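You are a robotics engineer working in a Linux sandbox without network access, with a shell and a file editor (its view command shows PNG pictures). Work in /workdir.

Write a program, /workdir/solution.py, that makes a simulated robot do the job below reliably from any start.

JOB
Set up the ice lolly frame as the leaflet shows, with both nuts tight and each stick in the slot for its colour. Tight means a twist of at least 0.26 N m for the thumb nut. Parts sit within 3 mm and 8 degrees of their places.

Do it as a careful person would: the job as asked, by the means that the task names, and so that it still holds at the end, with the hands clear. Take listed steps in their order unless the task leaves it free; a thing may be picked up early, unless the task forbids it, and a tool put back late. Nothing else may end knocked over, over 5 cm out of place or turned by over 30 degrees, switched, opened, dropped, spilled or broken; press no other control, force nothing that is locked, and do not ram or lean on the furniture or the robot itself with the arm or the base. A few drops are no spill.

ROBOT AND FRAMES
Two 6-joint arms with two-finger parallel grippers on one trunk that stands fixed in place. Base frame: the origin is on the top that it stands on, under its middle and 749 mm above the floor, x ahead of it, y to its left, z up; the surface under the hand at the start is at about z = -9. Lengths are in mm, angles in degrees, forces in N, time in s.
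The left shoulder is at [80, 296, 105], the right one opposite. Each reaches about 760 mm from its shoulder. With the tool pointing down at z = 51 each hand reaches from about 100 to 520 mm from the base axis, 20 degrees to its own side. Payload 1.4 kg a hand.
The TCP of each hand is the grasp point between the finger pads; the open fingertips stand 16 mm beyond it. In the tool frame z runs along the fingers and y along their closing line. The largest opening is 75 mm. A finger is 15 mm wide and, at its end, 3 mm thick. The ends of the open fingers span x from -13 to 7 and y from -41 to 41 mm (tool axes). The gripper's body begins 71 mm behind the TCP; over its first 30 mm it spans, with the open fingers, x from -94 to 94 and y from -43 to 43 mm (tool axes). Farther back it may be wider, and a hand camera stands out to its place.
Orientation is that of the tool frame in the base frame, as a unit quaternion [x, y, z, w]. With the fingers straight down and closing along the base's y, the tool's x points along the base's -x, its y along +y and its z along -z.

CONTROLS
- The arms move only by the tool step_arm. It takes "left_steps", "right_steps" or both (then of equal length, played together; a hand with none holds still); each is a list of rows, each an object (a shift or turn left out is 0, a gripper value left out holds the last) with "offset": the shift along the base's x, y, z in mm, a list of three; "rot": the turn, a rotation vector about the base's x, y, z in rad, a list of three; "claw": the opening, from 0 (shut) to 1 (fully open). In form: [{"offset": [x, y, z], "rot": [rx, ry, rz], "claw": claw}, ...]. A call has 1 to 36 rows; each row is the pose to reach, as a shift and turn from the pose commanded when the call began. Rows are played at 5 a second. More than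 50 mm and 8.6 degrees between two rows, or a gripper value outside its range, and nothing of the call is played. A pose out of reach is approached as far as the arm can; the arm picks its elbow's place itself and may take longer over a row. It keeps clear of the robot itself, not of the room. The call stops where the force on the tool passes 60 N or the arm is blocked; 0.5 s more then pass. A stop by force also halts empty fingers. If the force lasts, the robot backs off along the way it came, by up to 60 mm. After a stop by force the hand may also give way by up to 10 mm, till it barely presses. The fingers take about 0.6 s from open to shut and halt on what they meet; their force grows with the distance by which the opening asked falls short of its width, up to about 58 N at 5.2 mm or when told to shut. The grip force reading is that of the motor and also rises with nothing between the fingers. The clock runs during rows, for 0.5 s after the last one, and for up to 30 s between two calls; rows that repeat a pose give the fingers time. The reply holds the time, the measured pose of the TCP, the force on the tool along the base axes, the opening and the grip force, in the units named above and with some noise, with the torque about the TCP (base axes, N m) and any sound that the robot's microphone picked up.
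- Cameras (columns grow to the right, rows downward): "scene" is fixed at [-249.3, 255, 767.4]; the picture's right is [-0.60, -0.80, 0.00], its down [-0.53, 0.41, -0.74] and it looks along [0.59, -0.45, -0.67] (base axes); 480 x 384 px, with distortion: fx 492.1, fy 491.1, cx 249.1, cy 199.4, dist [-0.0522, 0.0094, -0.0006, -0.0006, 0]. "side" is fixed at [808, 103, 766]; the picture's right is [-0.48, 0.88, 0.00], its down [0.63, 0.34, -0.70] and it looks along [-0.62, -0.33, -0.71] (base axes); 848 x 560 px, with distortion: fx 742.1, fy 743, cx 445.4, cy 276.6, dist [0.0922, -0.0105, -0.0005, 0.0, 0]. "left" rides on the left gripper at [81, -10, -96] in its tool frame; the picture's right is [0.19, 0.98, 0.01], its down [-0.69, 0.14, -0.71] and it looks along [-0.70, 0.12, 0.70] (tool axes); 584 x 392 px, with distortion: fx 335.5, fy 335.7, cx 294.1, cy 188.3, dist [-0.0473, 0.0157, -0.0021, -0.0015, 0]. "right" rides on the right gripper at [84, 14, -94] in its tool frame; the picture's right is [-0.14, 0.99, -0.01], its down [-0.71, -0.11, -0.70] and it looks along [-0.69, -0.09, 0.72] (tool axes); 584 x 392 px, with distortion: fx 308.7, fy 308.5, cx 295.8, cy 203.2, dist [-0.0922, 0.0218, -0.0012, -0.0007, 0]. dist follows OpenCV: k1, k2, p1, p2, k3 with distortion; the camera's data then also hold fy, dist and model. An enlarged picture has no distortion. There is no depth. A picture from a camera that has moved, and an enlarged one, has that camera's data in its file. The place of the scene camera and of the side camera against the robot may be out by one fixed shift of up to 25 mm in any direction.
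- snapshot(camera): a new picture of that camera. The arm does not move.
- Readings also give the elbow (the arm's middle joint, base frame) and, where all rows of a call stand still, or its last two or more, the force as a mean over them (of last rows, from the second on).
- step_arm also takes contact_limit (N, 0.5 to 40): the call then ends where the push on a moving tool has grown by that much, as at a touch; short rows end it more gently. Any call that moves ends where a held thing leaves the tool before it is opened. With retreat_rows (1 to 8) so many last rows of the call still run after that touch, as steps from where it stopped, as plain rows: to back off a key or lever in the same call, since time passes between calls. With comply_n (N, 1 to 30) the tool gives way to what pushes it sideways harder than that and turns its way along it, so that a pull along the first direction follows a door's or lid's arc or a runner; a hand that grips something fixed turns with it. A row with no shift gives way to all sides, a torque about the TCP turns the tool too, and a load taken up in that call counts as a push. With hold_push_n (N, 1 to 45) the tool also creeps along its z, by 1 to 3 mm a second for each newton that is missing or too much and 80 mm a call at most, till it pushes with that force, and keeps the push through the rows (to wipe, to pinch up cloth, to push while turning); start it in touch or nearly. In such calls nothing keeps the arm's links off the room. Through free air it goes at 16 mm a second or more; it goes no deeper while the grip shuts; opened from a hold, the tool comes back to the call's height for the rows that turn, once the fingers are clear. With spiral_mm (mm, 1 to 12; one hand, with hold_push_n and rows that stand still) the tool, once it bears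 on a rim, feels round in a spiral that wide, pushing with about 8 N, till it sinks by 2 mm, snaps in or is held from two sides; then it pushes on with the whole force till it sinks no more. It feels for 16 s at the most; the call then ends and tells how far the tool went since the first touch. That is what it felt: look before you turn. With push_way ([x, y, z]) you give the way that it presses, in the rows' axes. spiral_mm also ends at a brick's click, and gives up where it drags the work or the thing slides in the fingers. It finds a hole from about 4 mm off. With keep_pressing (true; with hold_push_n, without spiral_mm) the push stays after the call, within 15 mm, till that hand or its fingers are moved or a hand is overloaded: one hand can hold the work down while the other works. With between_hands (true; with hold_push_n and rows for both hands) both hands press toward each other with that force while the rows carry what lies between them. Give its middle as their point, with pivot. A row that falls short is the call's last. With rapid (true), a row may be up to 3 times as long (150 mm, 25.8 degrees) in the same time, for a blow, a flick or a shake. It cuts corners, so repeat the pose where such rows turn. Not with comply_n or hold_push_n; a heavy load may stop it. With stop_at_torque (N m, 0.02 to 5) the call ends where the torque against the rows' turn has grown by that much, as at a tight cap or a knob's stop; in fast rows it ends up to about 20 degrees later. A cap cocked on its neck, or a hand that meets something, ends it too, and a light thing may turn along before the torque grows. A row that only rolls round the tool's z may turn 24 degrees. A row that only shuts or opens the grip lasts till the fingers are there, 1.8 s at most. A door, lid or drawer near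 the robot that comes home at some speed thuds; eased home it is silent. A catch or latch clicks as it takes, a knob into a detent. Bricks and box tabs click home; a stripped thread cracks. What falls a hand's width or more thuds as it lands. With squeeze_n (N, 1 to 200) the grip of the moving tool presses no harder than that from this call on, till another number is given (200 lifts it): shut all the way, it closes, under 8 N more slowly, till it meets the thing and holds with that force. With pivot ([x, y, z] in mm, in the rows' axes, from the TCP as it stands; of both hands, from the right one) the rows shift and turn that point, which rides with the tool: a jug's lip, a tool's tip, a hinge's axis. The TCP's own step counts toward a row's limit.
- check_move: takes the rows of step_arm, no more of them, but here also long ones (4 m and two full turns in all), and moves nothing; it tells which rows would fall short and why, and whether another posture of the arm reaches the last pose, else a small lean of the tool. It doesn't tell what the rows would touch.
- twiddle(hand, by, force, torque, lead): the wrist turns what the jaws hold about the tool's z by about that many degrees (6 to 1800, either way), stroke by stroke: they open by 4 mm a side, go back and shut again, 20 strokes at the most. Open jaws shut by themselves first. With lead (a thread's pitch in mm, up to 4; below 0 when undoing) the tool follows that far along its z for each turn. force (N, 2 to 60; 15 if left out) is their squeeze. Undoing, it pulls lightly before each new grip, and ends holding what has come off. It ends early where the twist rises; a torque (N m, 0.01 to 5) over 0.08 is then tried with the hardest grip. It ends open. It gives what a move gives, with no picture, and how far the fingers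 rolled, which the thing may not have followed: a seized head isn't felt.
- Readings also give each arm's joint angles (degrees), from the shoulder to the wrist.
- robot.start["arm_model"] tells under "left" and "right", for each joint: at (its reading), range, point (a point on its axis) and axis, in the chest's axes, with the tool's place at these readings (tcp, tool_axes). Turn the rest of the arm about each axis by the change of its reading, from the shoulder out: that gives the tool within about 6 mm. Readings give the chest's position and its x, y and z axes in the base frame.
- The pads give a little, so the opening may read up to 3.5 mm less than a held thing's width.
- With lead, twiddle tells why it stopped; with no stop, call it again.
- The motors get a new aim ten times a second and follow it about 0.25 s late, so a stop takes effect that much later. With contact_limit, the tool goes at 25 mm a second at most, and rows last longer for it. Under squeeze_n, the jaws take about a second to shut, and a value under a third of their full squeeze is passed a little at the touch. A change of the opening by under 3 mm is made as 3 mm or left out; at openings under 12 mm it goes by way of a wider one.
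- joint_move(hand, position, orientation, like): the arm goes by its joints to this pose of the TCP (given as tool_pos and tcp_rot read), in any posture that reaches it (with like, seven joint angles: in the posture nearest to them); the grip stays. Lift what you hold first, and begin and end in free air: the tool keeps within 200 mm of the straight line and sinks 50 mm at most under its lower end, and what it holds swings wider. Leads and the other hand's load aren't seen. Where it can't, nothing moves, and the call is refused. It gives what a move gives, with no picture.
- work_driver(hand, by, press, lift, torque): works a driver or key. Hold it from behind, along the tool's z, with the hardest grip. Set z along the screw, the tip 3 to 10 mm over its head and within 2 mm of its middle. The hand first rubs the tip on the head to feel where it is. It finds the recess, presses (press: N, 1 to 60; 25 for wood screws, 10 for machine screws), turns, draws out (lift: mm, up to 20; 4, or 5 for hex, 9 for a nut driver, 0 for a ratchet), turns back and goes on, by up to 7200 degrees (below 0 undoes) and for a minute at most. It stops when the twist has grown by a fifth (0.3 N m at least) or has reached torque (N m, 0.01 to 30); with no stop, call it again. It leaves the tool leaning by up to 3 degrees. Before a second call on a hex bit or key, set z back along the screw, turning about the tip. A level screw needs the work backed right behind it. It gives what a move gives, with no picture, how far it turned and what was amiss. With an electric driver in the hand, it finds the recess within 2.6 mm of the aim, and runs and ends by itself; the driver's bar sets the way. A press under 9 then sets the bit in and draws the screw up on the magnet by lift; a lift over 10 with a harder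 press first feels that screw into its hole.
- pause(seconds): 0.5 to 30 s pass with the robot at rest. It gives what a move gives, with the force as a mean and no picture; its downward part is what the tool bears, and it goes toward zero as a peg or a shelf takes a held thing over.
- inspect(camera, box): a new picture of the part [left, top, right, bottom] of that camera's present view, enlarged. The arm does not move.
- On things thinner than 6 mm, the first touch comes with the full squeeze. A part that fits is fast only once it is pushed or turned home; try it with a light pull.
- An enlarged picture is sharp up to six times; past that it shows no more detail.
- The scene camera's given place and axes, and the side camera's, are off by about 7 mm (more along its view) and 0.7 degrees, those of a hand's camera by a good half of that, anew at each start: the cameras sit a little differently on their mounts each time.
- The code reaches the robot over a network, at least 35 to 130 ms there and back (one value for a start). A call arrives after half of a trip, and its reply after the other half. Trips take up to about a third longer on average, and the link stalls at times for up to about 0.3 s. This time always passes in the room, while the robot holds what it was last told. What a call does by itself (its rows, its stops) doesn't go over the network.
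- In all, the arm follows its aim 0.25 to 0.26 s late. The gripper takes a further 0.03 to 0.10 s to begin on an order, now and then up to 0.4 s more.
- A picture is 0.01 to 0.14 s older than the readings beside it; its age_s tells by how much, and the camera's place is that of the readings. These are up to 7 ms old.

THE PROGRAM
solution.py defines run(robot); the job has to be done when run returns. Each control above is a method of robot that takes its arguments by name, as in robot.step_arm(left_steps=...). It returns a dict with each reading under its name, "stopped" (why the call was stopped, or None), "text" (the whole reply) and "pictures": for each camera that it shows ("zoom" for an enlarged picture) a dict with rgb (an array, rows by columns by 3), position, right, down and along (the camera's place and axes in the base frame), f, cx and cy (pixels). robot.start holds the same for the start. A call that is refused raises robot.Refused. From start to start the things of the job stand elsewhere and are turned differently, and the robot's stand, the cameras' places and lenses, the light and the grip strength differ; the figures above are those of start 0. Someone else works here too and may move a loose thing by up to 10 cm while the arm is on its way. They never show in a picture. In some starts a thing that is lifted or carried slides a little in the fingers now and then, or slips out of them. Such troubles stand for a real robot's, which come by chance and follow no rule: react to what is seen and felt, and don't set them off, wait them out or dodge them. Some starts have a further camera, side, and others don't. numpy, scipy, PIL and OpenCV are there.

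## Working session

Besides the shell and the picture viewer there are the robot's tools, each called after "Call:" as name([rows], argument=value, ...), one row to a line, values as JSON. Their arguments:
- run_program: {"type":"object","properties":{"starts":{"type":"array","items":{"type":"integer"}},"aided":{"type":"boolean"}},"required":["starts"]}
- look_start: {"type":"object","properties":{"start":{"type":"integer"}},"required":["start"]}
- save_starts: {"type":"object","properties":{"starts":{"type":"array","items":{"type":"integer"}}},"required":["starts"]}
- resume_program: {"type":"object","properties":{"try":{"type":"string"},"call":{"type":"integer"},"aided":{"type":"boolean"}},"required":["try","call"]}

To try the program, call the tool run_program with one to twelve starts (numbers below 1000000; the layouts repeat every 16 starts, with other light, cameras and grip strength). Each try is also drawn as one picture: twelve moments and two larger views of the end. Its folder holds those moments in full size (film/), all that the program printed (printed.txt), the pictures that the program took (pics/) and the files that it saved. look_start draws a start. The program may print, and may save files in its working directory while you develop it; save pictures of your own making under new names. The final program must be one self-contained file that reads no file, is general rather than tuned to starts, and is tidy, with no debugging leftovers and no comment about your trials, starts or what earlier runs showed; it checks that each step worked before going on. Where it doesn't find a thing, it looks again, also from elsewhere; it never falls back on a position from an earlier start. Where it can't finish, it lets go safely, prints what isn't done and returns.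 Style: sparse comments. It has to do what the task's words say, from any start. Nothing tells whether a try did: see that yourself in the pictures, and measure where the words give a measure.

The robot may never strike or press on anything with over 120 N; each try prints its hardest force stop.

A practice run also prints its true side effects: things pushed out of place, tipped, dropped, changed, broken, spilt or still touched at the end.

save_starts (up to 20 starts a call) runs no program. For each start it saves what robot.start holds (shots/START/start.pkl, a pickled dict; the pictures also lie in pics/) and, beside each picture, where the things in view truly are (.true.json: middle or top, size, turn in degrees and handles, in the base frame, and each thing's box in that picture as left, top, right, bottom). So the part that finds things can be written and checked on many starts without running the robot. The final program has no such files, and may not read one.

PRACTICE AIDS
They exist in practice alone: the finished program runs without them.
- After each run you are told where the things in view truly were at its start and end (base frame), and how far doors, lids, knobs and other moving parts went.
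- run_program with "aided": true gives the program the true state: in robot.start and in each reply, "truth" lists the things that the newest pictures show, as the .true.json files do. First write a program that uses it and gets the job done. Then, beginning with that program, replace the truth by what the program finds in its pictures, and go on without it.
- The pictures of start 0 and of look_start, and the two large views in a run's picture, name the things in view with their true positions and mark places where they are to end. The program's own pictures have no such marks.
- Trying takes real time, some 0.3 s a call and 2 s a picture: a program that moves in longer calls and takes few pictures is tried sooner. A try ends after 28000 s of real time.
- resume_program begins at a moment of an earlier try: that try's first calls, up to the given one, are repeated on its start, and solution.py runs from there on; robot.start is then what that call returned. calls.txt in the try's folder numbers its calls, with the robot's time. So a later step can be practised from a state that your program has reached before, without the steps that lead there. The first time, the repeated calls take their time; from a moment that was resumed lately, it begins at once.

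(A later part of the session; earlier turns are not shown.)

```bash
cd /workdir; cat src/f_hand.py
```

```text
# ---------------------------------------------------------------- handling

DOWN = frame(turn=(0, 180, 0))
TIPS = [(-6, 0, 16), (7, 0, 16)]
# The least torque reading of a tight nut, in N m: 0.26 and the wrist's own friction.
LEAST_TORQUE = 0.36
# Width between the pads, turn of the closing line from the part's y, level that the fingertips stay above, squeeze,
# turns that leave the part the same, tilts of the hand about the closing line, play at the mouth of its seat.
Grip = namedtuple("Grip", "width turn level force turns tilts play")
LEANS = (0, 10, 20, 30, 40, 52, 64, 84, -10, -20, -30, -40, -52, -64, -84)
GRIPS = {
    "rack": Grip(48, 0, -0.3, 200, TWO_WAYS, (0, 10, 20, -10, -20), (0.7, 0.7)),
    "cover": Grip(48, 0, -0.3, 200, TWO_WAYS, (0, 10, 20, -10, -20), (0.7, 0.7)),
    "mould": Grip(33, 0, 64, 30, ANY_WAY, LEANS, (2, 2)),
    "nut": Grip(27, 0, 1.5, 30, ANY_WAY, (0, 10, 20, 30, -10, -20), (0.7, 0.7)),
    "stick": Grip(14, 90, 68, 25, TWO_WAYS, LEANS, (1.2, 2.8)),
}
# The wall between a plate's long edge and its holes, and by how much the fingers can be open wider than that.
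WALLS = {"rack": (8.5, 12), "cover": (20.5, 3.4)}


def spans(marks):
    """For each of the turns all round, how far the hand can go on clockwise."""
    return 10 * np.cumprod([np.roll(marks > 0, k) for k in range(23)], 0)[1:].sum(0)


def spiral(n):
    return spin(137 * n - 47)[:2, 0] * n ** 0.5


def directness(a, b):
    """For each pair of tool poses, how little the hand has to turn between them."""
    return (3 + 2 * a[..., :3, 1] @ b[..., :3, 1].T) / 5


class Handler:
    """Picks parts up and sets them down, looking at each stage."""

    def __init__(self, world, mover):
        self.world, self.mover = world, mover
        self.failed = []

    def grasps(self, kind, tilt):
        """The tool's poses in the part's frame."""
        grip = GRIPS[kind]
        tool = spin(grip.turn) @ DOWN @ frame(turn=(0, -tilt, 0)) @ up(-3 if kind == "stick" and tilt < 45 else -10)
        return spin(grip.turns) @ up(grip.level * self.world.scale + 1.4 - carry(tool, TIPS)[:, 2].min()) @ tool

    def opening(self, thing):
        return GRIPS[thing.kind].width * self.world.scale + 13

    def above_table(self, thing, tools):
        """The tool poses, raised a little where a fingertip would touch the table."""
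        tips = [corner for side in (-1, 1) for corner in finger_corners(self.opening(thing), side, FINGER[:1])]
        return up(np.clip(1.1 - carry(tools, tips)[..., 2].min(-1), 0, 5 if thing.kind in PLATES else 9)) @ tools

    def rate(self, arm, thing, tools, rise, opening=None):
        """How well the arm can come down to each tool pose from that far above; 0 if it cannot."""
        balls, marks = hand_balls(opening or self.opening(thing), arm.mount[:3, 3]), np.zeros(len(tools))
        able = np.flatnonzero((carry(tools, balls[:, :3])[..., 2] - balls[:, 3]).min(1) > 0.4)
        if len(able):
            q, room = arm.solve(up(np.array([0, 0.25, 1]) * rise)[:, None] @ tools[able])
            marks[able] = 1 - np.exp(-room.min(0) / 5 * (room.min(0) > 0.5))
        if marks.any():
            q = q[:, marks[able] > 0].reshape(-1, 6)
            gap = np.minimum(self.mover.clearance(arm, q, balls, [thing]), self.mover.headroom(arm, q, balls)[1])
            marks[marks > 0] *= 1 - np.exp(-(gap.reshape(3, -1).min(0) - 0.5).clip(0) / 5)
        for failed in self.failed:
            marks *= 1 - 0.95 * np.exp(-((untwist(inv(failed) @ tools) / 25) ** 2).sum(1))
        return marks

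    def plan(self, arm, thing, source, target, rise):
        """The best way of taking a thing from one pose to another: its merit, the grasp, and the tool's last pose."""
        options, ways = [], [(tilt, self.grasps(thing.kind, tilt)) for tilt in GRIPS[thing.kind].tilts]
        if thing.kind == "mould" and lean(target) > 45:
            ways += [(tilt, spin(ANY_WAY) @ up(z) @ frame(turn=(0, side + tilt, 0)) @ up(-9))
                     for z, side, tilt in product((12, 32), (-90, 90), (0, -25, 25, -50, 50))]
        for tilt, grasps in ways:
            tools = self.above_table(thing, source @ grasps)
            picks = self.rate(arm, thing, tools, 45)
            places = self.rate(arm, thing, target @ grasps, rise) if picks.any() else picks
            merits = np.outer(picks, places) * directness(tools, target @ grasps)
            merits *= 1 - abs(tilt) / (40 if thing.kind in PLATES else 130)
            pick, place = np.unravel_index(merits.argmax(), merits.shape)
            options.append((merits.max(), inv(source) @ tools[pick], target @ grasps[place]))
        return max(options, key=first)

    def pinches(self, thing):
        """Grasps by which a plate can be slid, with their opening: those across it, and those on the wall beside a hole."""
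        scale, (wall, play) = self.world.scale, WALLS[thing.kind]
        across = [frame((x * scale, 0, 0)) @ self.grasps(thing.kind, tilt) for x in range(-140, 141, 35) for tilt in range(-45, 31, 15)]
        corner_first = spin(TWO_WAYS) @ DOWN @ frame(turn=(0, -30, 0)) @ frame((-3, 0, -13.7))
        beside = [frame(np.multiply((x, side * (24 - wall / 2), 10), scale)) @ corner_first for x in PLACES for side in (-1, 1)]
        return [(inv(thing.pose) @ self.above_table(thing, thing.pose @ np.vstack(across)), self.opening(thing)),
                (np.vstack(beside), wall * scale + play)]

    def plan_drag(self, arm, thing, grasps, opening, target, rise):
        """The best way of sliding a plate to a handier pose: its merit, the grasp with its opening, and that pose."""
        marks = self.rate(arm, thing, thing.pose @ grasps, 45, opening) * grasps[:, 2, 2] ** 2 * (1 - abs(grasps[:, 0, 3]) / 400)
        best = np.argsort(-marks)[:16]
        options = [(0, None, opening, None)]
        for x, y, yaw in product((0, -50, 50), (-60, -35, -20, -10, 0, 10, 20, 35, 60), (0, -10, 10)) if marks.any() else ():
            poses = thing.pose @ twist(np.linspace(0, 1, 9)[:, None] * (x, y, 0, 0, 0, yaw))
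            gaps = self.mover.gaps(carry(poses, self.mover.skin(thing)), 0, [thing])
            if gaps.min() > min(gaps[0] - 0.3, 6):
                onward = np.minimum(*(self.rate(arm, thing, poses[i] @ grasps[best], 40, opening) for i in (4, 8)))
                merits = marks[best] * onward ** 0.5
                if merits.max() > max(options, key=first)[0]:
                    merit = merits.max() * self.plan(arm, thing, poses[-1], target, rise)[0] * (1 - norm((x, y, 5 * yaw)) / 300)
                    options.append((merit, grasps[best[merits.argmax()]], opening, poses[-1]))
        return max(options, key=first)

    def go(self, arm, tool, width=None):
        q, room = arm.solve(tool)
        if room < 0:
            raise Trouble(f"the {arm.side} arm does not reach")
        self.mover.travel(arm, q, width)

    def go_near(self, arm, tool, shifts, width=None):
        """Goes to a tool pose, drawn back toward the camera's side by the first of the shifts that is within reach."""
        tools = frame(np.outer(shifts, tool[:3, 0] * (1, 1, 0))) @ tool
        self.go(arm, tools[(arm.solve(tools)[1] > 0.4).argmax()], width)

    def lift(self, arm, height):
        """Raises the hand by that much, or as far as it goes."""
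        start = arm.true_chain(arm.aim)[0]
        poses = between(start, up(height) @ start, 7)
        if (able := arm.solve(poses, np.tile(arm.aim, (len(poses), 1)))[1] > 0).any():
            arm.follow(poses[able])

    def sight(self, arm, thing):
        """Takes one more look at a loose part and corrects its place."""
        before, views = thing.pose, [arm.look(self.world.corners(thing))]
        if self.world.level(thing):
            spread = on_table(2.5, 1 if thing.kind in PLATES else 0.01 + 3 * norm(thing.pose[:2, 2]), 0.6)
            quality = self.world.fit(views, thing, spread, frame(self.world.middle(thing)))
        elif thing.kind == "stick" and lean(thing.pose) < 10:
            thing.pose = frame(before[:3, 3], (0, 0, heading(before[:3, 0])))
            quality = self.world.fit(views, thing, (2, 2, 0.1, 0.5, 1, 3), thing.pose @ up(60))
        else:
            quality = self.world.fit(views, thing, (2.5, 2.5, 1, 1, 1, 3), frame(self.world.middle(thing)))
        note("   sight", thing, quality, untwist(inv(before) @ thing.pose))  #D
        if quality < SEEN or self.world.out_of_step(views[0], thing):
            truth(thing)  #D
            thing.pose = before
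            raise Lost(thing)

    def check_hold(self, arm):
        """Measures how the held part lies in the hand: as it was gripped, or else as it has swivelled or slid."""
        thing, before, fits = arm.held, arm.held.seat, []
        pivot = frame((arm.pose @ up(10))[:3, 3], (0, 0, heading(arm.pose[:3, 1]) - 90))
        corners = self.world.corners(thing)
        view = arm.look(np.vstack([corners - 5, corners + 5]))
        cases = [(arm.gripped, 0, (1.2, 0.6, 0.4, 0.7, 3 if thing.kind in PLATES else 0.15, 0.7)),
                 (arm.gripped, 0.03, (1.2, 0.6, 0.4, 0.7, 4, 0.7)),
                 (before, 0.05, (0.4, 0.6, 6, 1.5, 12, 2))]
        for thing.seat, handicap, spread in cases:
            fits.append((self.world.fit([view], thing, spread, pivot) - handicap, thing.seat, handicap))
        quality, thing.seat, slid = max(fits, key=first)
        note("   hold", thing, arm.width, np.array([f[0] for f in fits]), untwist(inv(pivot) @ thing.pose @ inv(arm.pose @ arm.gripped) @ pivot), "SLID" * bool(slid))  #D
        if quality < GLIMPSED:
            thing.seat = before
            raise Lost(thing)
        if slid:
            arm.gripped = thing.seat

    def grip(self, arm, thing, grasp, opening):
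        note("pick", thing, arm.side, untwist(thing.pose), "tilt", lean(grasp @ DOWN))  #D
        tool = thing.pose @ grasp
        self.failed.append(tool)
        above = self.world.corners(thing)[:, 2].max() + 3 - carry(tool, TIPS)[:, 2].min()
        self.go(arm, up(max(above + 10, 45 + 30 * min(tool[2, 0], 0))) @ tool, opening)
        for height in (above, 0):
            self.sight(arm, thing)
            tool = up(height) @ self.above_table(thing, thing.pose @ grasp)
            arm.approach(tool)
        self.sight(arm, thing)
        tool, before = self.above_table(thing, thing.pose @ grasp), tool
        if norm((tool - before)[:3, 3]) > 3:
            raise Trouble(f"the {thing} has shifted")
        arm.settle(tool, TIPS, 0.8, 4, 1.3 if thing.kind in PLATES else 0.4)
        if norm((tool - arm.pose)[:3, 3]) > 3:
            raise Trouble(f"the hand does not get to the {thing}")
        arm.jaws(0, GRIPS[thing.kind].force)
        note("   shut", arm.width, untwist(inv(thing.pose @ grasp) @ arm.pose), feel(arm))  #D
        if arm.width < 0.5 * (opening - 13):
            raise Lost(thing)
        self.failed.pop()
        arm.held, arm.held_width, thing.source = thing, arm.width, thing.pose
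        thing.rest_on(arm)
        arm.gripped = thing.seat = frame((0, -carry(thing.seat, grasp[None, :3, 3])[0, 1], 0)) @ thing.seat

    def pick(self, arm, thing, grasp):
        self.grip(arm, thing, grasp, self.opening(thing))
        self.lift(arm, 45)
        self.check_hold(arm)

    def drag(self, arm, thing, grasp, opening, pose):
        self.grip(arm, thing, grasp, opening)
        arm.glide(up(0.7) @ pose @ inv(thing.seat), 4, contact_limit=1.5 * TOUCH)
        note("   dragged", untwist(inv(pose) @ thing.pose), feel(arm))  #D
        self.let_go(arm, None, opening)
        self.world.level(thing)

    def sight_stand(self, views, seat, yaw=0.02, alone=False):
        stand = self.world.all("stand")[0]
        self.world.level(stand)
        before = stand.pose
        quality = self.world.fit(views, stand, (2, 2, 0.4, 0.02, 0.02, yaw), stand.pose @ seat, alone)
        note("   stand", quality, untwist(inv(before @ seat) @ stand.pose @ seat), stand.sd)  #D
        if quality < GLIMPSED:
            stand.pose = before
            if self.world.quality(views, stand) is not None:
                raise Lost(stand)

    def sight_posts(self, arm, hover):
        """Looks at both posts from where the hand is going to hold a plate over them."""
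        stand, views = self.world.all("stand")[0], []
        near = np.sign(hover[:3, 0] @ stand.pose[:3, 0])
        for shifts, x in (((110, 95, 125, 80, 0), near * POST_X), ((0,), -near * POST_X)):
            self.go_near(arm, hover, shifts, 62)
            views.append(arm.look(carry(self.world.placing(stand), block(20, 34, 45, POST_TOP, x=x).corners)))
        self.sight_stand(views, up(POST_TOP), 0.3, alone=True)

    def present(self, arm, seat, entry):
        """Brings the held part over its seat, which it enters that far above; returns the seat as it is to be turned."""
        thing, stand = arm.held, self.world.all("stand")[0]
        seats = seat @ spin(GRIPS[thing.kind].turns)
        tools = stand.pose @ seats @ inv(thing.seat)
        marks = self.rate(arm, thing, tools, entry + 10) * directness(arm.pose, tools)
        if thing.kind == "nut":
            marks *= np.minimum(spans(marks) + 10, 150) ** 2
        if not marks.any():
            raise Trouble(f"the {thing} cannot be set in as it is held")
        seat, hover = seats[marks.argmax()], up(entry + 10) @ tools[marks.argmax()]
        self.go_near(arm, hover, (60 * hover[2, 0] + 10, 10, 0) if thing.kind == "stick" else (0,))
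        self.check_hold(arm)
        if thing.kind not in PLATES:
            self.sight_stand([arm.look(carry(stand.pose @ seat, block(35, 35, entry - 15, entry + 15).corners))], seat)
            arm.glide(stand.pose @ seat @ up(entry + 10) @ inv(thing.seat))
        return seat

    def ends(self, thing):
        return np.outer((-1, 1), (POST_X * self.world.scale * (thing.kind in PLATES), 0, 0))

    def enter(self, arm, mouth):
        """Feeds the held part a little way past the pose where it enters; tells whether it went."""
        thing, ends = arm.held, self.ends(arm.held)
        full = 12 if thing.kind in ("mould", "stick") else 6

        def feed(pose, depth):
            arm.glide(pose @ up(-depth) @ inv(thing.seat), 1.5, contact_limit=TOUCH)
            self.check_hold(arm)
            note("   entered", carry(inv(mouth) @ thing.pose, ends).ravel(), feel(arm))  #D
            return carry(inv(mouth) @ thing.pose, ends)[:, 2] < 0.5 - 0.6 * depth

        arm.glide(mouth @ up(5) @ inv(thing.seat), 4)
        self.check_hold(arm)
        arm.glide(mouth @ up(2) @ inv(thing.seat), 2)
        arm.settle(mouth @ up(2) @ inv(thing.seat), carry(thing.seat, ends), 0.8 * min(GRIPS[thing.kind].play), 5)
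        inside = feed(mouth, full)
        if inside.sum() == 1:
            # One post is in: swing the plate about it until the other hole drops over its post.
            end = ends[inside][0]
            hinge = mouth @ frame(carry(inv(mouth) @ thing.pose, [end])[0] * (1, 1, 0))
            for attempt in range(8):
                along, across = spiral(attempt) * (0.55, 0.8)
                swung = hinge @ spin(np.degrees(across / norm(2 * end))) @ frame((along, 0, 0) - end)
                raised = swung @ frame((0, 0, -1.5), (0, 1.4 * np.sign(end[0]), 0)) @ inv(thing.seat)
                arm.glide(raised, 1)
                arm.settle(raised, carry(thing.seat, [-end]), 0.6, 3)
                if feed(swung, 3).all() and feed(swung, full).all():
                    return True
        return inside.all()

    def lower(self, arm, seat):
        """Lets the entered part down to its seat, wriggling it past what it catches on; tells whether it got there."""
        thing, stand = arm.held, self.world.all("stand")[0]
        if thing.kind in PLATES:
            stand.pose = stand.pose @ seat @ twist(untwist(inv(stand.pose @ seat) @ thing.pose) * (0.5, 0.5, 0, 0, 0, 0.5)) @ inv(seat)
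        home = stand.pose @ seat
        for attempt in range(6):
            arm.glide(home @ up(-0.5) @ inv(thing.seat), 4, contact_limit=TOUCH + attempt)
            note("   down", untwist(inv(home) @ thing.pose), feel(arm))  #D
            if (inv(home) @ thing.pose)[2, 3] < min(1.5 + attempt, 3):
                return True
            self.check_hold(arm)
            caught, phase = carry(inv(home) @ thing.pose, self.ends(thing))[:, 2].max(), np.linspace(0, 1, 18)
            rounds = frame(spin(720 * phase + 137 * attempt)[:, :3, 0] * (1 + attempt / 4)) @ spin(0.1 * attempt * np.sin(9 * phase))
            poses = home @ up(np.maximum(caught + 0.5 - 3.5 * phase, 0)) @ rounds @ inv(thing.seat)
            arm.follow(np.vstack([between(arm.pose, poses[0], 8), poses[1:]]), contact_limit=2 * TOUCH)
        return False

    def insert(self, arm, seat, entry):
        """Tries the seat where it was seen, then in a spiral around that."""
        thing, stand = arm.held, self.world.all("stand")[0]
        for attempt in range(6):
            guess = seat @ frame((*spiral(attempt) * GRIPS[thing.kind].play, 0))
            note("  attempt", attempt)  #D
            if self.enter(arm, stand.pose @ guess @ up(entry)) and self.lower(arm, guess):
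                return
            if thing.kind in PLATES and lean(DOWN @ thing.seat) > 7:
                break
        raise Trouble(f"the {thing} does not go in")

    def let_go(self, arm, base, opening=None):
        thing = arm.release(base)
        arm.jaws(opening or self.opening(thing))
        self.lift(arm, 40)

    def set_down(self, arm, poses):
        """Lays the held part down in the first of the poses that the hand can well reach."""
        thing = arm.held
        tools = np.vstack([pose @ spin(GRIPS[thing.kind].turns) for pose in poses]) @ inv(thing.seat)
        marks = self.rate(arm, thing, tools, 45) * directness(arm.pose, tools)
        tool = tools[(marks > 0.6 * marks.max()).argmax()]
        self.go(arm, up(45) @ tool)
        with suppress(Blocked):
            arm.approach(up(-0.5) @ tool)
        note("   set down", untwist(thing.pose), feel(arm))  #D
        self.let_go(arm, None)

    def wind(self, arm, centre, angle, **options):
        """Turns the hand clockwise about a post, following its thread; tells whether the torque stopped it."""
        angles = np.linspace(0, angle, int(abs(angle) / 8) + 2)[1:]
        helix = frame(centre) @ up(-angles / 360 * PITCH * self.world.scale) @ spin(-angles) @ frame(-centre)
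        return arm.follow(helix @ arm.true_chain(arm.aim)[0], **options)

    def start_thread(self, arm):
        nut = arm.held
        centre = nut.pose[:3, 3]
        marks = self.rate(arm, nut, frame(centre) @ spin(ANY_WAY) @ frame(-centre) @ arm.pose, 5)
        self.wind(arm, centre, min(spans(marks)[0], 130), stop_at_torque=0.3)

    def stroke(self, arm, nut):
        """The longest clockwise stroke on a nut: its merit, its angle, and its first grasp in the room's axes."""
        options = []
        for tilt in GRIPS["nut"].tilts:
            grasps = up(3) @ self.grasps("nut", tilt)
            angles = spans(self.rate(arm, nut, frame(nut.pose[:3, 3]) @ grasps, 4))
            options.append((angles.max() * (1 - abs(tilt) / 130), angles.max(), grasps[angles.argmax()]))
        return max(options, key=first)

    def stand_yaw(self, arm, nut):
        """How far the stand is seen to be turned about a nut. The loaded arm bends, so its place is not taken over."""
        stand, before = nut.base, nut.base.pose
        self.world.fit([arm.look()], stand, on_table(2, 3, 2), frame(nut.pose[:3, 3]))
        seen, stand.pose = stand.pose, before
        return untwist(inv(before) @ seen)[5]

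    def tighten(self, arm, nut, torque, push, room):
        """Turns on in small steps, bearing down so that the stand stays. Returns the torque reached and what gave way."""
        arm.jaws(0)
        stand, axis, start = nut.base, frame(nut.pose[:3, 3]), arm.true_chain(arm.aim)[0]
        readings, means, yaws, depth, gave = [0], [0], [], 0, None
        for angle in np.arange(-3 * (push // 10), room, 3).clip(0):
            depth = np.clip(depth + np.clip((push - arm.force) / 4, -3, 4), 0, 18)
            arm.follow(np.array([axis @ up(-depth) @ spin(-angle) @ inv(axis) @ start] * 2))
            readings.append(arm.torque)
            means.append(max(np.mean(readings[-2:]), arm.torque / 1.25))
            if angle and torque > LEAST_TORQUE:
                yaws.append(self.stand_yaw(arm, nut))
            note("   tighten", angle, depth, feel(arm), yaws[-1] if yaws else 0., (start - arm.pose)[2, 3])  #D
            if yaws and yaws[-1] < yaws[0] - 1.5:
                stand.pose, gave = axis @ spin(yaws[-1] - yaws[0]) @ inv(axis) @ stand.pose, stand
            elif (start - arm.pose)[2, 3] > 2 + push / 8 or len(means) - np.argmax(means) > 12:
                gave = arm
            if gave or means[-1] > torque or angle > 10 and max(readings[-2:]) < 0.14:
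                break
        arm.run(np.linspace(arm.aim, arm.q, 4)[1:])
        note("   reached", max(means), "stand" if gave is stand else gave and "pads")  #D
        return max(means), gave

    def back_off(self, arm, nut, angle, turned, span):
        """Undoes the gripped nut by an angle, from where the hand stands in its stroke."""
        centre = nut.pose[:3, 3]
        while angle > 0:
            part = min(angle, span)
            if part > turned:
                arm.jaws(self.opening(nut))
                self.wind(arm, centre, part - turned)
                arm.jaws(0)
            self.wind(arm, centre, -part)
            angle, turned = angle - part, 0

    def screw(self, arm, nut, torque, ease):
        """Runs a nut down with a light grip, stroke by stroke, till it takes the torque; then eases it by an angle."""
        _, span, grasp = self.stroke(arm, nut)
        if span < 50:
            raise Trouble("the nut cannot be turned where it stands")

        def turned():
            return (20 - heading((arm.pose @ inv(grasp))[:3, 0])) % 360 - 20

        grasps = spin(-np.arange(0, span, 10)) @ grasp
        best = self.rate(arm, nut, frame(nut.pose[:3, 3]) @ grasps, 25).argmax()
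        self.go(arm, frame(nut.pose[:3, 3] + (0, 0, 25)) @ grasps[best], self.opening(nut))
        self.sight_nut(arm, nut, 3)
        arm.approach(frame(nut.pose[:3, 3]) @ grasps[best])
        stiff, enough, push = False, min(torque, LEAST_TORQUE + 0.08), 20 if torque > LEAST_TORQUE else 3
        for _ in range(3200 // (span - 15)):
            self.wind(arm, nut.pose[:3, 3], -turned())
            self.sight_nut(arm, nut, 1.5)
            centre, gap = nut.pose[:3, 3], nut.seat[2, 3] - COVER_TOP * self.world.scale
            arm.glide(frame(centre) @ grasp)
            arm.jaws(0, 20)
            if arm.width < 0.8 * GRIPS["nut"].width:
                raise Lost(nut.base)
            stiff = (stiff and gap < 1) or self.wind(arm, centre, span - 15, stop_at_torque=0.18) or arm.torque > 0.17
            note("   stroke", turned(), gap, stiff, arm.width, feel(arm))  #D
            reached, gave = self.tighten(arm, nut, torque, push, span - turned()) if stiff else (0, None)
            tight = reached > (enough if gave else torque)
            if gave:
                enough = max(enough - 0.02, min(torque, LEAST_TORQUE))
                push = np.clip(push + (9 if gave is nut.base else -8), 3, 38)
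            jammed, stiff = tight and gap > 3.5, stiff and turned() > span - 10
            nut.pose = nut.pose @ up(-turned() / 360 * PITCH)
            if tight:
                self.back_off(arm, nut, 200 if jammed else ease, turned(), span)
            arm.jaws(self.opening(nut))
            if tight and not jammed:
                self.wind(arm, centre, 10 * best - turned())
                return self.lift(arm, 30)
        raise Trouble("the nut does not get tight")

    def sight_nut(self, arm, nut, spread):
        """Corrects a nut's height on its post, and the stand's place by it."""
        stand, before = nut.base, nut.pose
        quality = self.world.fit([arm.look(self.world.corners(nut))], nut, on_table(spread, 0.01, 0.7))
        shift = frame((nut.pose - before)[:3, 3] * (1, 1, 0))
        note("   nut", quality, (nut.pose - before)[:3, 3])  #D
        truth(self.world.all("cover")[0])  #D
        if quality < SEEN:
            nut.pose = before
            raise Lost(stand)
        nut.pose = inv(shift) @ nut.pose
        stand.pose = shift @ stand.pose
```

```bash
cd /workdir; cat src/e_survey.py
```

```text
# ---------------------------------------------------------------- finding the parts

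KIT = [("mould", None, 6), ("nut", None, 2)] + [("stick", colour, 2) for colour in COLOURS]


def on_table(shift, yaw, height=0.01):
    return (*np.broadcast_to(shift, 2), height, 0.01, 0.01, yaw)


def table_grid(centre, radius, step):
    steps = np.arange(-radius, radius + 1, step)
    return np.stack(np.meshgrid(centre[0] + steps, centre[1] + steps, 0), -1)[:, :, 0]


class Survey:
    def __init__(self, world, mover):
        self.world, self.mover = world, mover

    def forget(self):
        self.world.things, self.world.scale = [], 1.0
        for arm in self.mover.arms:
            arm.errors, arm.calibrated = 0 * SPREAD, False

    def blue_bar(self, view):
        """Pose and length of the longest blue bar on the table."""
        mask = np.uint8((view.paint["blue"] > 0.5) & view.clear)
        bars = [(0, None)]
        for contour in cv2.findContours(mask, cv2.RETR_EXTERNAL, cv2.CHAIN_APPROX_NONE)[0]:
            (x, y), (a, b), angle = cv2.minAreaRect(np.float32(view.on_level(contour[:, 0], 8)[:, :2]))
            if 35 < min(a, b) < 85 and 110 < max(a, b) < 430 and norm(view.pose[:2, 3] - (x, y)) < 420 and len(contour) > 150:
                bars.append((max(a, b), frame((x, y, 0), (0, 0, (angle + 90 * (a < b)) % 180 - 180))))
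        return max(bars, key=lambda bar: bar[0])

    def find_rack(self):
        """Scans the table for the rack and starts the calibration of the arm that saw it."""
        for spot in [(x, y) for x in (220, 350) for y in (-190, 190, -20, 20, -430, 430)]:
            arm = min(self.mover.arms, key=lambda a: norm(a.points[0, :2] - spot))
            self.mover.make_way(arm)
            points = table_grid(spot, 160, 40).reshape(-1, 3) * (0.5, 1, 1) + (spot[0] / 2, 0, 0)
            for _ in range(3):
                view = self.mover.vantage(arm, points, novelty=0.1)
                length, pose = self.blue_bar(view)
                note("blue bar", length)  #D
                if pose is None:
                    break
                points = carry(pose, oblong(0, 0, 210, 45, step=30)[:, :3])
                ends = view.project(carry(pose, [(end * (length / 2 + 10), 0, 8) for end in (-1, 1)]))[0]
                shown = view.inside(ends) & view.at(view.clear, ends)
                if length > 200 and shown.any():
                    self.world.things = [Thing("rack", pose @ frame((shown @ (-1, 1) * (length / 2 - 156), 0, 0)))]
                    calibration = Calibration(self.world, arm, anchored=False)
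                    if calibration.add(view) and calibration.add(self.mover.vantage(arm, points)):
                        return calibration
                    self.forget()
        raise Trouble("the rack was not found")

    def study(self, calibration, points, count, novelty=0.5):
        for _ in range(2 * count + 5):
            if calibration.add(self.mover.vantage(calibration.arm, points, novelty=novelty)):
                count -= 1
            else:
                points = points + 0.3 * (self.world.things[0].pose[:3, 3] - points.mean(0))
            if count == 0:
                return
        raise Trouble(f"the {calibration.arm.side} arm could not be calibrated")

    def find_large(self, calibration, kind, guess):
        world = self.world
        for spread in (30, 30, 60, 60, 100, 100):
            thing = Thing(kind, guess)
            views = sorted(calibration.views, key=lambda view: -len(world.outline(view, thing)))[:5]
            world.fit(views[:3], thing, on_table(spread, 4 + spread / 10))
            world.things.append(thing)
            for least in (0.52, 0.54 if kind == "stand" else 0.7):
                quality = world.fit_around(views, thing, on_table((8, 4), 1.5))
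                note("large", kind, quality, untwist(thing.pose))  #D
                if quality < least:
                    break
                calibration.polish()
            else:
                return thing
            world.things.remove(thing)
            calibration.polish()
            self.study(calibration, carry(guess, oblong(0, 20, 150 + spread, 30 + spread, step=30)[:, :3]), 1)
        raise Trouble(f"the {kind} was not found")

    def find_round(self, views, kind, grid, least):
        """Upright moulds or nuts that are not known yet, best first."""
        world, found = self.world, []
        for spot in world.spots(views, kind, None, grid)[:24]:
            taken = [t for t in world.things + [t for _, t in found] if t.kind in ("mould", "nut")]
            if all(norm(t.pose[:2, 3] - spot[:2]) > 22 for t in taken):
                thing = Thing(kind, frame(spot))
                quality = world.fit(world.best_views(views, thing, 3), thing, on_table(3, 0.01))
                note("round", kind, quality, thing.pose[:2, 3]) if quality > 0.45 else 0  #D
                if quality > least:
                    found.append((quality, thing))
        return [thing for _, thing in sorted(found, key=lambda pair: -pair[0])]

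    def find_sticks(self, views, grid):
        """The six sticks in a row, with their holder."""
        world = self.world
        spots = [(colour, spot) for colour in COLOURS for spot in world.spots(views, "stick", colour, grid)[:6]]
        evenly = 34 * world.scale * (np.arange(6) - 2.5)
        for (_, a), (_, b) in combinations(spots, 2):
            colours, places = zip(*(min(spots, key=lambda s: norm(s[1] - place)) for place in np.linspace(a, b, 6)))
            holder = Thing("holder", frame(np.mean(places, 0), (0, 0, heading(evenly @ places))))
            poses = holder.pose @ frame([(x, 0, 6 * world.scale) for x in evenly], (0, 0, 90))
            if abs(poses[:, :3, 3] - places).max() > 13 or sorted(colours) != sorted(COLOURS * 2):
                continue
            sticks, qualities = [Thing("stick", pose, colour) for pose, colour in zip(poses, colours)], []
            world.things += [holder, *sticks]
            for stick in sticks:
                qualities.append(world.fit(world.best_views(views, stick, 4), stick, (2.5, 2.5, 0.01, 1, 1, 4)))
                note("stick", stick, qualities[-1], untwist(stick.pose))  #D
            if np.mean(qualities) > GLIMPSED:
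                feet = np.array([stick.pose[:3, 3] * (1, 1, 0) for stick in sticks])
                holder.pose = frame(feet.mean(0), (0, 0, heading(evenly @ feet)))
                return
            del world.things[-7:]

    def find_small(self, calibration):
        world, stand = self.world, self.world.all("stand")[0]
        grid = table_grid(stand.pose[:3, 3] - (70, 0, 0), 480, 4)
        cells = grid[::10, ::10].reshape(-1, 3)
        along, across, _ = carry(inv(stand.pose), cells).T
        weights = (np.exp(-((abs(along) - 270) / 130) ** 2) + 0.03) * (across < 160) * (cells[:, 0] > 0)
        cells, weights = cells[weights > 0] + (0, 0, 30), weights[weights > 0]
        for look in range(20):
            view = self.mover.vantage(calibration.arm, cells, weights, novelty=0.25)
            calibration.add(view)
            pixels, depth = view.project(cells)
            weights = weights * np.where(view.inside(pixels, 15) & view.at(view.clear, pixels) & (depth < 520), 0.4, 1)
            if look < 5 or look % 2 == 0:
                continue
            if not world.all("stick"):
                self.find_sticks(calibration.views, grid)
            for kind, _, count in KIT[:2]:
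                if missing := count - len(world.all(kind)):
                    world.things += self.find_round(calibration.views, kind, grid, 0.6 - look / 200)[:missing]
            calibration.polish()
            if len(world.all("mould") + world.all("nut") + world.all("stick")) == 14:
                return
        raise Trouble("not all moulds, nuts and sticks were found")

    def explore(self):
        world = self.world
        calibration = self.find_rack()
        rack = world.things[0]
        self.study(calibration, carry(rack.pose, oblong(0, 0, 190, 45, step=30)[:, :3]), 2, 0.25)
        self.study(calibration, carry(rack.pose, table_grid((0, 100), 150, 30).reshape(-1, 3)), 3)
        leaflet = self.find_large(calibration, "leaflet", rack.pose @ frame((0, 265, 0)))
        stand = self.find_large(calibration, "stand", leaflet.pose @ frame((0, -150, 0)))
        self.find_large(calibration, "cover", leaflet.pose @ frame((0, -55, 0)))
        self.study(calibration, world.corners(stand)[::4], 4, 0.8)
        calibration.arm.calibrated = True
        self.find_small(calibration)
        return calibration.arm

    def calibrate(self, arm):
        """Calibrates the second arm against the things whose places are known."""
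        calibration = Calibration(self.world, arm, anchored=True)
        points = np.vstack([self.world.corners(thing)[::8] for thing in calibration.landmarks() if thing.kind != "leaflet"])
        self.study(calibration, self.world.corners(self.world.all("stand")[0])[::4], 3, 0.2)
        self.study(calibration, points, 8, 1.2)
        calibration.polish()
        arm.calibrated = True

    def close_views(self, arm, thing, count):
        views = []
        for _ in range(count):
            corners = self.world.corners(thing)
            self.mover.vantage(arm, corners[::3], novelty=0.5)
            views.append(arm.look(np.vstack([corners - 10, corners + 10])))
        return views

    def measure_stand(self, arm):
        stand, views = self.world.all("stand")[0], []
        self.world.level(stand)
        before = stand.pose  #D
        for x in (-POST_X, POST_X) * 2:
            end = carry(self.world.placing(stand), list(product((0.6 * x, 1.1 * x), (-34, 34), (0, 60, POST_TOP))))
            self.mover.vantage(arm, end)
            views.append(arm.look(end))
        quality = self.world.fit(views, stand, on_table(3, 1.5))
        note("   measured", quality, untwist(inv(before) @ stand.pose), stand.sd)  #D
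        if quality < GLIMPSED:
            self.find_again(arm, stand)

    def perches(self):
        """Places above the table where a fallen part may come to lie."""
        stand, holder = self.world.all("stand")[0], self.world.all("holder")[0]
        kinds = {thing.kind for thing in self.world.things if thing.base is stand}
        tops = [COVER_TOP] if "cover" in kinds else [z for kind, z in (("rack", RACK_Z + 10), ("mould", COVER_Z)) if kind in kinds]
        return np.vstack([carry(self.world.placing(stand), [(x, 0, z) for x in range(-120, 121, 60) for z in (8, *tops)]),
                          carry(self.world.placing(holder), [(x, 0, 36) for x in (-90, -30, 30, 90)])])

    def find_again(self, arm, thing):
        """Looks for a part that was moved or dropped: nearby and as it stood, then farther and lying any way."""
        world, last, views = self.world, thing.pose, []
        centre, rests = world.middle(thing), world.rests(thing.kind)
        anyhow = np.vstack([spin(np.array(turns)) @ rest for rest, (_, turns) in zip(rests, RESTS[thing.kind])])
        as_before = spin(heading(last[:3, 0]))[None] @ rests[0]
        for radius, attitudes, least in ((120, as_before, 0.75), (120, anyhow, 0.7), (240, anyhow, SEEN), (420, anyhow, SEEN)):
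            thing.pose = up(-1000)
            places = np.vstack([table_grid(centre, radius, 60).reshape(-1, 3), self.perches()])
            near = (norm(places[:, :2] - centre[:2], axis=1) < radius + 20) & (places[:, 2] >= 0)
            places, weights = places[near & self.in_the_open(places + (-30, 0, 5))], 1.0
            guesses = [t.source for t in world.all(thing.kind)]
            for _ in range(2 + radius // 125):
                view = self.mover.vantage(arm, places, weights)
                pixels, depth = view.project(places)
                seen = view.inside(pixels, -20) & (depth < 600)
                views, weights = views + [view], weights * np.where(seen & view.at(view.clear, pixels), 0.3, 1)
                likenesses = world.scan(view, thing, places[seen | (len(attitudes) == 1)], attitudes)
                guesses += [likeness.pose for likeness in likenesses if self.is_new(likeness)][:5]
            found = []
            for thing.pose in guesses:
                quality = world.fit(views[-4:], thing, (4, 4, 3, 2, 2, 4), frame(world.middle(thing)))
                if quality * world.tint(views[-4:], thing) > 0.45 and self.is_new(thing):
                    found.append((quality, thing.pose))
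            note("again", thing, radius, len(guesses), [round(float(f[0]), 2) for f in found])  #D
            for _, thing.pose in sorted(found, key=first, reverse=True)[:1 + (len(attitudes) > 1)]:
                close = self.close_views(arm, thing, 2) + views[-2:] * (thing.kind in PLATES)
                quality = world.fit_around(close, thing, (3, 3, 3, 4, 4, 4))
                if thing.kind in SMALL:
                    quality = world.confirm(close, thing)
                note("   close", quality, untwist(thing.pose))  #D
                truth(thing)  #D
                if quality > least - 0.08 * (thing.kind == "stand") and self.is_new(thing):
                    if world.level(thing):
                        world.fit(close, thing, on_table(2, 1), frame(world.middle(thing)))
                    return
        thing.pose = last
        raise Hopeless(f"the {thing} was not found again")

    def is_seated(self, views, thing, seat):
        """Tells whether the views show a part in its seat; if so, it counts as part of the stand."""
        stand = self.world.all("stand")[0]
        thing.rest_on(None)
        thing.pose = place = stand.pose @ seat
        middle = self.world.middle(thing)
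        quality = self.world.fit(views, thing, (1.2, 1.2, 1, 0.7, 0.7, 3 * (thing.kind == "stick") + 0.3), frame(middle))
        miss = untwist(frame(-middle) @ thing.pose @ inv(place) @ frame(middle))
        note("   seated", quality, miss)  #D
        truth(thing)  #D
        thing.pose = place
        if seated := quality > SEEN and abs(miss[:3]).max() < 3 and norm(miss[3:]) < 8:
            thing.rest_on(stand)
        return seated

    def in_the_open(self, points):
        return ~self.world.hidden(np.array([0, points[:, 1].mean(), 400]), points, self.world.all("leaflet"), 0)

    def is_new(self, thing):
        """Tells whether a find lies in the open and is not a part that is known already."""
        middle = self.world.middle(thing)
        others = [self.world.middle(t) for t in self.world.all(thing.kind) if t is not thing]
        return self.in_the_open(middle[None])[0] and all(norm(other - middle) > 14 for other in others)

    def read_leaflet(self, arm):
        """The sticks' colours from left to right, out of the leaflet's view from above."""
        plan = self.world.all("leaflet")[0].pose @ PLAN_VIEW
        around = carry(plan, oblong(0, 0, 55, 25, step=20)[:, :3])
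        patches = carry(plan, [[(x + dx, dy, 0) for dx in (-3, -1, 1, 3) for dy in (-2, -1, 0, 1, 2)] for x in PLAN_SCALE * PLACES])
        for _ in range(5):
            self.mover.vantage(arm, around)
            view = arm.look(around)
            votes = np.array([view.at(view.paint[colour], view.project(patches)[0]).mean(1) for colour in COLOURS])
            order = [COLOURS[i] for i in votes.argmax(0)]
            note("leaflet", order, votes.max(0))  #D
            if sorted(order) == sorted(COLOURS * 2) and (votes.max(0) > np.maximum(0.15, 0.75 * votes.sum(0))).all():
                return order
        raise Trouble("the leaflet could not be read")
```

```bash
cd /workdir; cat src/b_arm.py; cat tools/sticks.py
```

```text
# ---------------------------------------------------------------- arms

JOINTS = [0, 1, 3, 4, 5, 6]
TOUCH = 11
# Spread of the arm's errors: joint zeros, sag, play by direction, play by load, camera, base, five links.
SPREAD = np.array([[1, 1, 1, 3, 3, 3], [0.01, 0.15, 0.15, 0.7, 0.7, 0.7], [0.04] * 6, [0.001, 0.03, 0.001, 0.1, 0.1, 0.1],
                   [3, 3, 3, 0.3, 0.3, 0.3], [7, 4, 9, 0.5, 1, 0.3]] + [[0.4, 0.4, 0.4, 0.08, 0.08, 0.08]] * 5).ravel()


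class Arm:
    def __init__(self, robot, side):
        self.robot, self.side = robot, side
        start = robot.start
        model, chest = start["arm_model"][side], np.array(start["chest position"])
        self.zero, self.limits = np.array(model["at"])[JOINTS], np.array(model["range"])[JOINTS].T
        self.points = np.array(model["point"])[JOINTS] + chest
        axes = np.array(model["axis"])[JOINTS]
        self.axes = axes / norm(axes, axis=1, keepdims=True)
        self.tool_zero = axes_frame(model["tcp"] + chest, model["tool_axes"])
        self.errors = np.zeros(SPREAD.size)
        self.calibrated = False
        self.q, self.play = self.zero.copy(), np.zeros(6)
        self.held = self.held_width = self.gripped = None
        self.read(start)
        self.aim, self.doubt = self.q.copy(), 0
        self.lens = robot.snapshot(camera=side)["pictures"][side]
        self.mount = inv(self.chain(self.q)[0]) @ picture_pose(self.lens)

    def chain(self, q, links=None):
        """Tool pose, joint axes and joint points for one posture or many."""
        turns = frame(turn=(q - self.zero)[..., None] * self.axes)
        if links is not None:
            turns = twist(links) @ turns
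        turns[..., :3, 3] += self.points - (turns[..., :3, :3] @ self.points[..., None])[..., 0]
        for i in range(1, 6):
            turns[..., i, :, :] = turns[..., i - 1, :, :] @ turns[..., i, :, :]
        axes, points = ((turns[..., :3, :3] @ v[..., None])[..., 0] for v in (self.axes, self.points))
        return turns[..., 5, :, :] @ self.tool_zero, axes, points + turns[..., :3, 3]

    def loads(self, q):
        """Rough gravity torque at each joint, in N m."""
        tool, axes, points = self.chain(q)
        centres = (points + np.roll(points, -1, -2)) / 2
        centres[..., 5, :] = carry(tool, [(-30, 0, -95)])[..., 0, :]
        weights = np.triu(np.tile([0, 15, 10, 4.5, 4, 8], (6, 1))) / 1000
        moments = weights @ centres - weights.sum(1)[:, None] * points
        return (np.cross(moments, (0, 0, -1)) * axes).sum(-1)

    def true_chain(self, q, play=0, errors=None):
        e = (self.errors if errors is None else errors).reshape(-1, 6)
        load = self.loads(q)
        return self.chain(q + e[0] + e[1] * load + e[2] * play + e[3] * np.tanh(load / 0.05), e[5:])

    def eye(self, errors=None):
        return self.mount @ twist((self.errors if errors is None else errors)[24:30])

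    @property
    def pose(self):
        return self.true_chain(self.q, self.play)[0]

    def solve(self, poses, q=None, chain=None, rounds=14):
        """Joint angles for tool poses, and how far they stay within their limits."""
        chain = chain or self.true_chain
        if q is None:
            q = np.zeros(poses.shape[:-2] + (6,)) + (0, 15, 70, 65, 90, 0)
            q[..., 0] = heading(carry(poses, [(-44, 0, -165)])[..., 0, :] - self.points[0]) * np.sign(self.axes[0, 2])
            tool, axes, _ = chain(q)
            sense = np.sign((axes[..., 5, :] * tool[..., :3, 2]).sum(-1))
            q[..., 5] = sense * heading((inv(tool) @ poses)[..., :3, 0])
        for _ in range(rounds):
            tool, axes, points = chain(q)
            miss = np.concatenate([(poses - tool)[..., :3, 3] / 5, untwist(poses @ inv(tool))[..., 3:]], -1)
            slope = np.concatenate([np.radians(np.cross(axes, tool[..., None, :3, 3] - points)) / 5, axes], -1)
            step = np.linalg.solve(slope @ slope.swapaxes(-1, -2) + 1e-4 * np.eye(6), slope @ miss[..., None])[..., 0]
            q = q + step / np.maximum(1, abs(step).max(-1, keepdims=True) / 25)
            if abs(miss).max() < 0.01:
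                break
        q[..., 5] = (q[..., 5] + 180) % 360 - 180
        room = np.minimum(q - self.limits[0], self.limits[1] - q).min(-1)
        return q, np.where(norm(miss, axis=-1) < 0.1, room, -99)

    def read(self, reply):
        self.reply = reply  #D
        angles = np.array(reply[f"{self.side}_joint angles"])[JOINTS]
        turn = Rotation.from_quat(reply[f"{self.side}_tcp_rot"]).as_rotvec(degrees=True)
        pose = frame(reply[f"{self.side}_tool_pos"], turn)
        pose = pose @ frame(turn=untwist(inv(pose) @ self.chain(angles)[0])[3:] / 2)
        self.reach(self.solve(pose, angles, self.chain)[0])
        self.width = reply[f"{self.side}_gripper_width"]
        self.squeezing = reply[f"{self.side}_grasp_force"] > 5 or self.width < 3
        self.force, self.torque = reply[f"{self.side}_ft_force"][2], reply[f"{self.side}_ft_torque"][2]

    def reach(self, q):
        self.play = np.clip(self.play + (q - self.q) / 0.15, -1, 1)
        self.q = q

    def run(self, path, width=None, **options):
        """Plays joint postures as rows; tells whether a limit on force or torque ended them early."""
        path = np.atleast_2d(path)
        widths = np.broadcast_to(width, len(path))
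        for done in range(0, len(path), 36):
            part, origin = path[done:done + 36], self.chain(self.aim)[0]
            rows = []
            for pose, opening in zip(self.chain(part)[0], widths[done:]):
                row = {"offset": (pose - origin)[:3, 3].tolist(), "rot": np.radians(untwist(pose @ inv(origin))[3:]).tolist()}
                rows.append(row if opening is None else dict(row, claw=float(np.clip(opening / 75, 0, 1))))
            try:
                reply = self.robot.step_arm(**{f"{self.side}_steps": rows}, **options)
            except self.robot.Refused as refusal:
                raise Trouble(f"a move was refused ({refusal})") from refusal
            short = "out of reach" in reply["text"]
            if not reply["stopped"]:
                for q in part[:-1]:
                    self.reach(np.where(abs(q - part[-1]) > 0.5, q, self.q))
            self.read(reply)
            self.aim = part[-1]
            if reply["stopped"] or short:
                self.aim, self.doubt = self.q.copy(), self.doubt + 0.5
            note("OUT OF REACH", self.pose[:3, 3]) if short else 0  #D
            note("stopped", self.side, reply["stopped"]) if reply["stopped"] else 0  #D
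            if self.held and (self.width < 0.5 * self.held_width or "left the tool" in str(reply["stopped"])):
                raise Lost(self.release(None))
            if reply["stopped"]:
                if options.keys() & {"contact_limit", "stop_at_torque"}:
                    return True
                raise Trouble(f"the {self.side} arm was {reply['stopped']}")
        return False

    def trim(self):
        """A stop leaves the commanded pose a little uncertain; where free moves end tells it again."""
        self.doubt /= 1 + self.doubt
        self.aim = self.aim + self.doubt * (self.q - self.aim)

    def release(self, base):
        thing, self.held = self.held, None
        thing.rest_on(base)
        return thing

    def sweep(self, a, b, step=32, turn=7.5):
        """Postures from a to b, without a, close enough to be rows."""
        tools = self.chain(np.linspace(a, b, 9))[0]
        moves = untwist(inv(tools[:-1]) @ tools[1:])
        n = int(8 * max(norm(moves[:, :3], axis=1).max() / step, norm(moves[:, 3:], axis=1).max() / turn)) + 1
        return np.linspace(a, b, n + 1)[1:]

    def follow(self, poses, width=None, **options):
        path, room = self.solve(poses, np.tile(self.aim, (len(poses), 1)))
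        if room.min() < -2:
            raise Trouble(f"the {self.side} arm does not reach")
        return self.run(np.clip(path, *self.limits), width, **options)

    def glide(self, pose, step=8, width=None, **options):
        return self.follow(between(self.true_chain(self.aim)[0], pose, step), width, **options)

    def approach(self, pose):
        """Glides to a pose with care. A stop that does not recur on the spot was only the joints' friction."""
        last = up(-1000)
        while self.glide(pose, 5, contact_limit=TOUCH):
            if norm((self.pose - last)[:3, 3]) < 2:
                raise Blocked(f"the {self.side} hand met something")
            last = self.pose

    def settle(self, pose, points, within, tries, height_weight=0.4):
        """Comes down to a pose afresh until the given points of the tool lie where it puts them."""
        lag = np.zeros(6)
        for attempt in range(tries):
            miss = (carry(pose, points) - carry(self.pose, points)) * (1, 1, height_weight)
            if norm(miss, axis=1).max() < within * (1 + attempt / tries):
                break
            lag += np.clip(untwist(inv(self.pose) @ self.true_chain(self.aim)[0]), -3, 3)
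            self.follow(up(np.array([1.5, 0])) @ pose @ twist(lag / (attempt + 3)))
        note("   settle", attempt, (carry(pose, points) - carry(self.pose, points)).ravel())  #D

    def jaws(self, width, force=200):
        self.run([self.aim] * 3, width, squeeze_n=force)

    def look(self, points=None, zoom=5.5):
        """An undistorted picture of the whole view, or one enlarged around the points."""
        size = np.array(self.lens["rgb"].shape[1::-1])
        middle, half = size / 2, size / 2
        if points is not None:
            local = carry(inv(self.pose @ self.eye()), points)
            flat = np.clip(local[:, :2] / np.maximum(local[:, 2:], 10), -1.2, 1.2)
            flat *= 1 + self.lens.get("dist", [0])[0] * (flat ** 2).sum(1, keepdims=True)
            pixels = np.clip(flat * self.lens["f"] + (self.lens["cx"], self.lens["cy"]), 0, size)
            half = half * np.clip(((np.ptp(pixels, axis=0) + 24) / size).max(), 1 / zoom, 1)
            middle = np.clip((pixels.min(0) + pixels.max(0)) / 2, half, size - half)
        box = np.round([*middle - half, *middle + half]).astype(int).tolist()
        return View(self.robot.inspect(camera=self.side, box=box)["pictures"]["zoom"], self)


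def axes_frame(position, axes):
    return frame(position, Rotation.from_matrix(np.array(axes).T).as_rotvec(degrees=True))


def picture_pose(picture):
    return axes_frame(picture["position"], [picture[axis] for axis in ("right", "down", "along")])
import glob,re,sys
for b in sys.argv[1:]:
  for f in sorted(glob.glob(f'/workdir/runs/{b}_*/notes.txt')):
    out=f.split('/')[-2][9:]+': '; s=open(f).read()
    for part in s.split("STEP Step(kind='stick'")[1:]:
        t=re.search(r'tilt (\S+)',part); n=part.count('attempt '); sl=part.count('SLID')
        m=re.search(r'seated (\S+) \[([^\]]*)\]',part); T=re.findall(r'TRUE \w+ stick \[.*?\] (\S+) tilt (\S+) .*stand \[\(\[.*?\], (\S+?)\)',part)
        out+=' | t%d a%d s%d q%s y%s %s'%(float(t[1]) if t else -1,n,sl,m[1][1:] if m else '-',round(float(m[2].split()[5])) if m else '-','T%d/%s'%((float(T[-1][0])-float(T[-1][2])+90)%180-90,T[-1][1]) if T else '')
    print(out)
```

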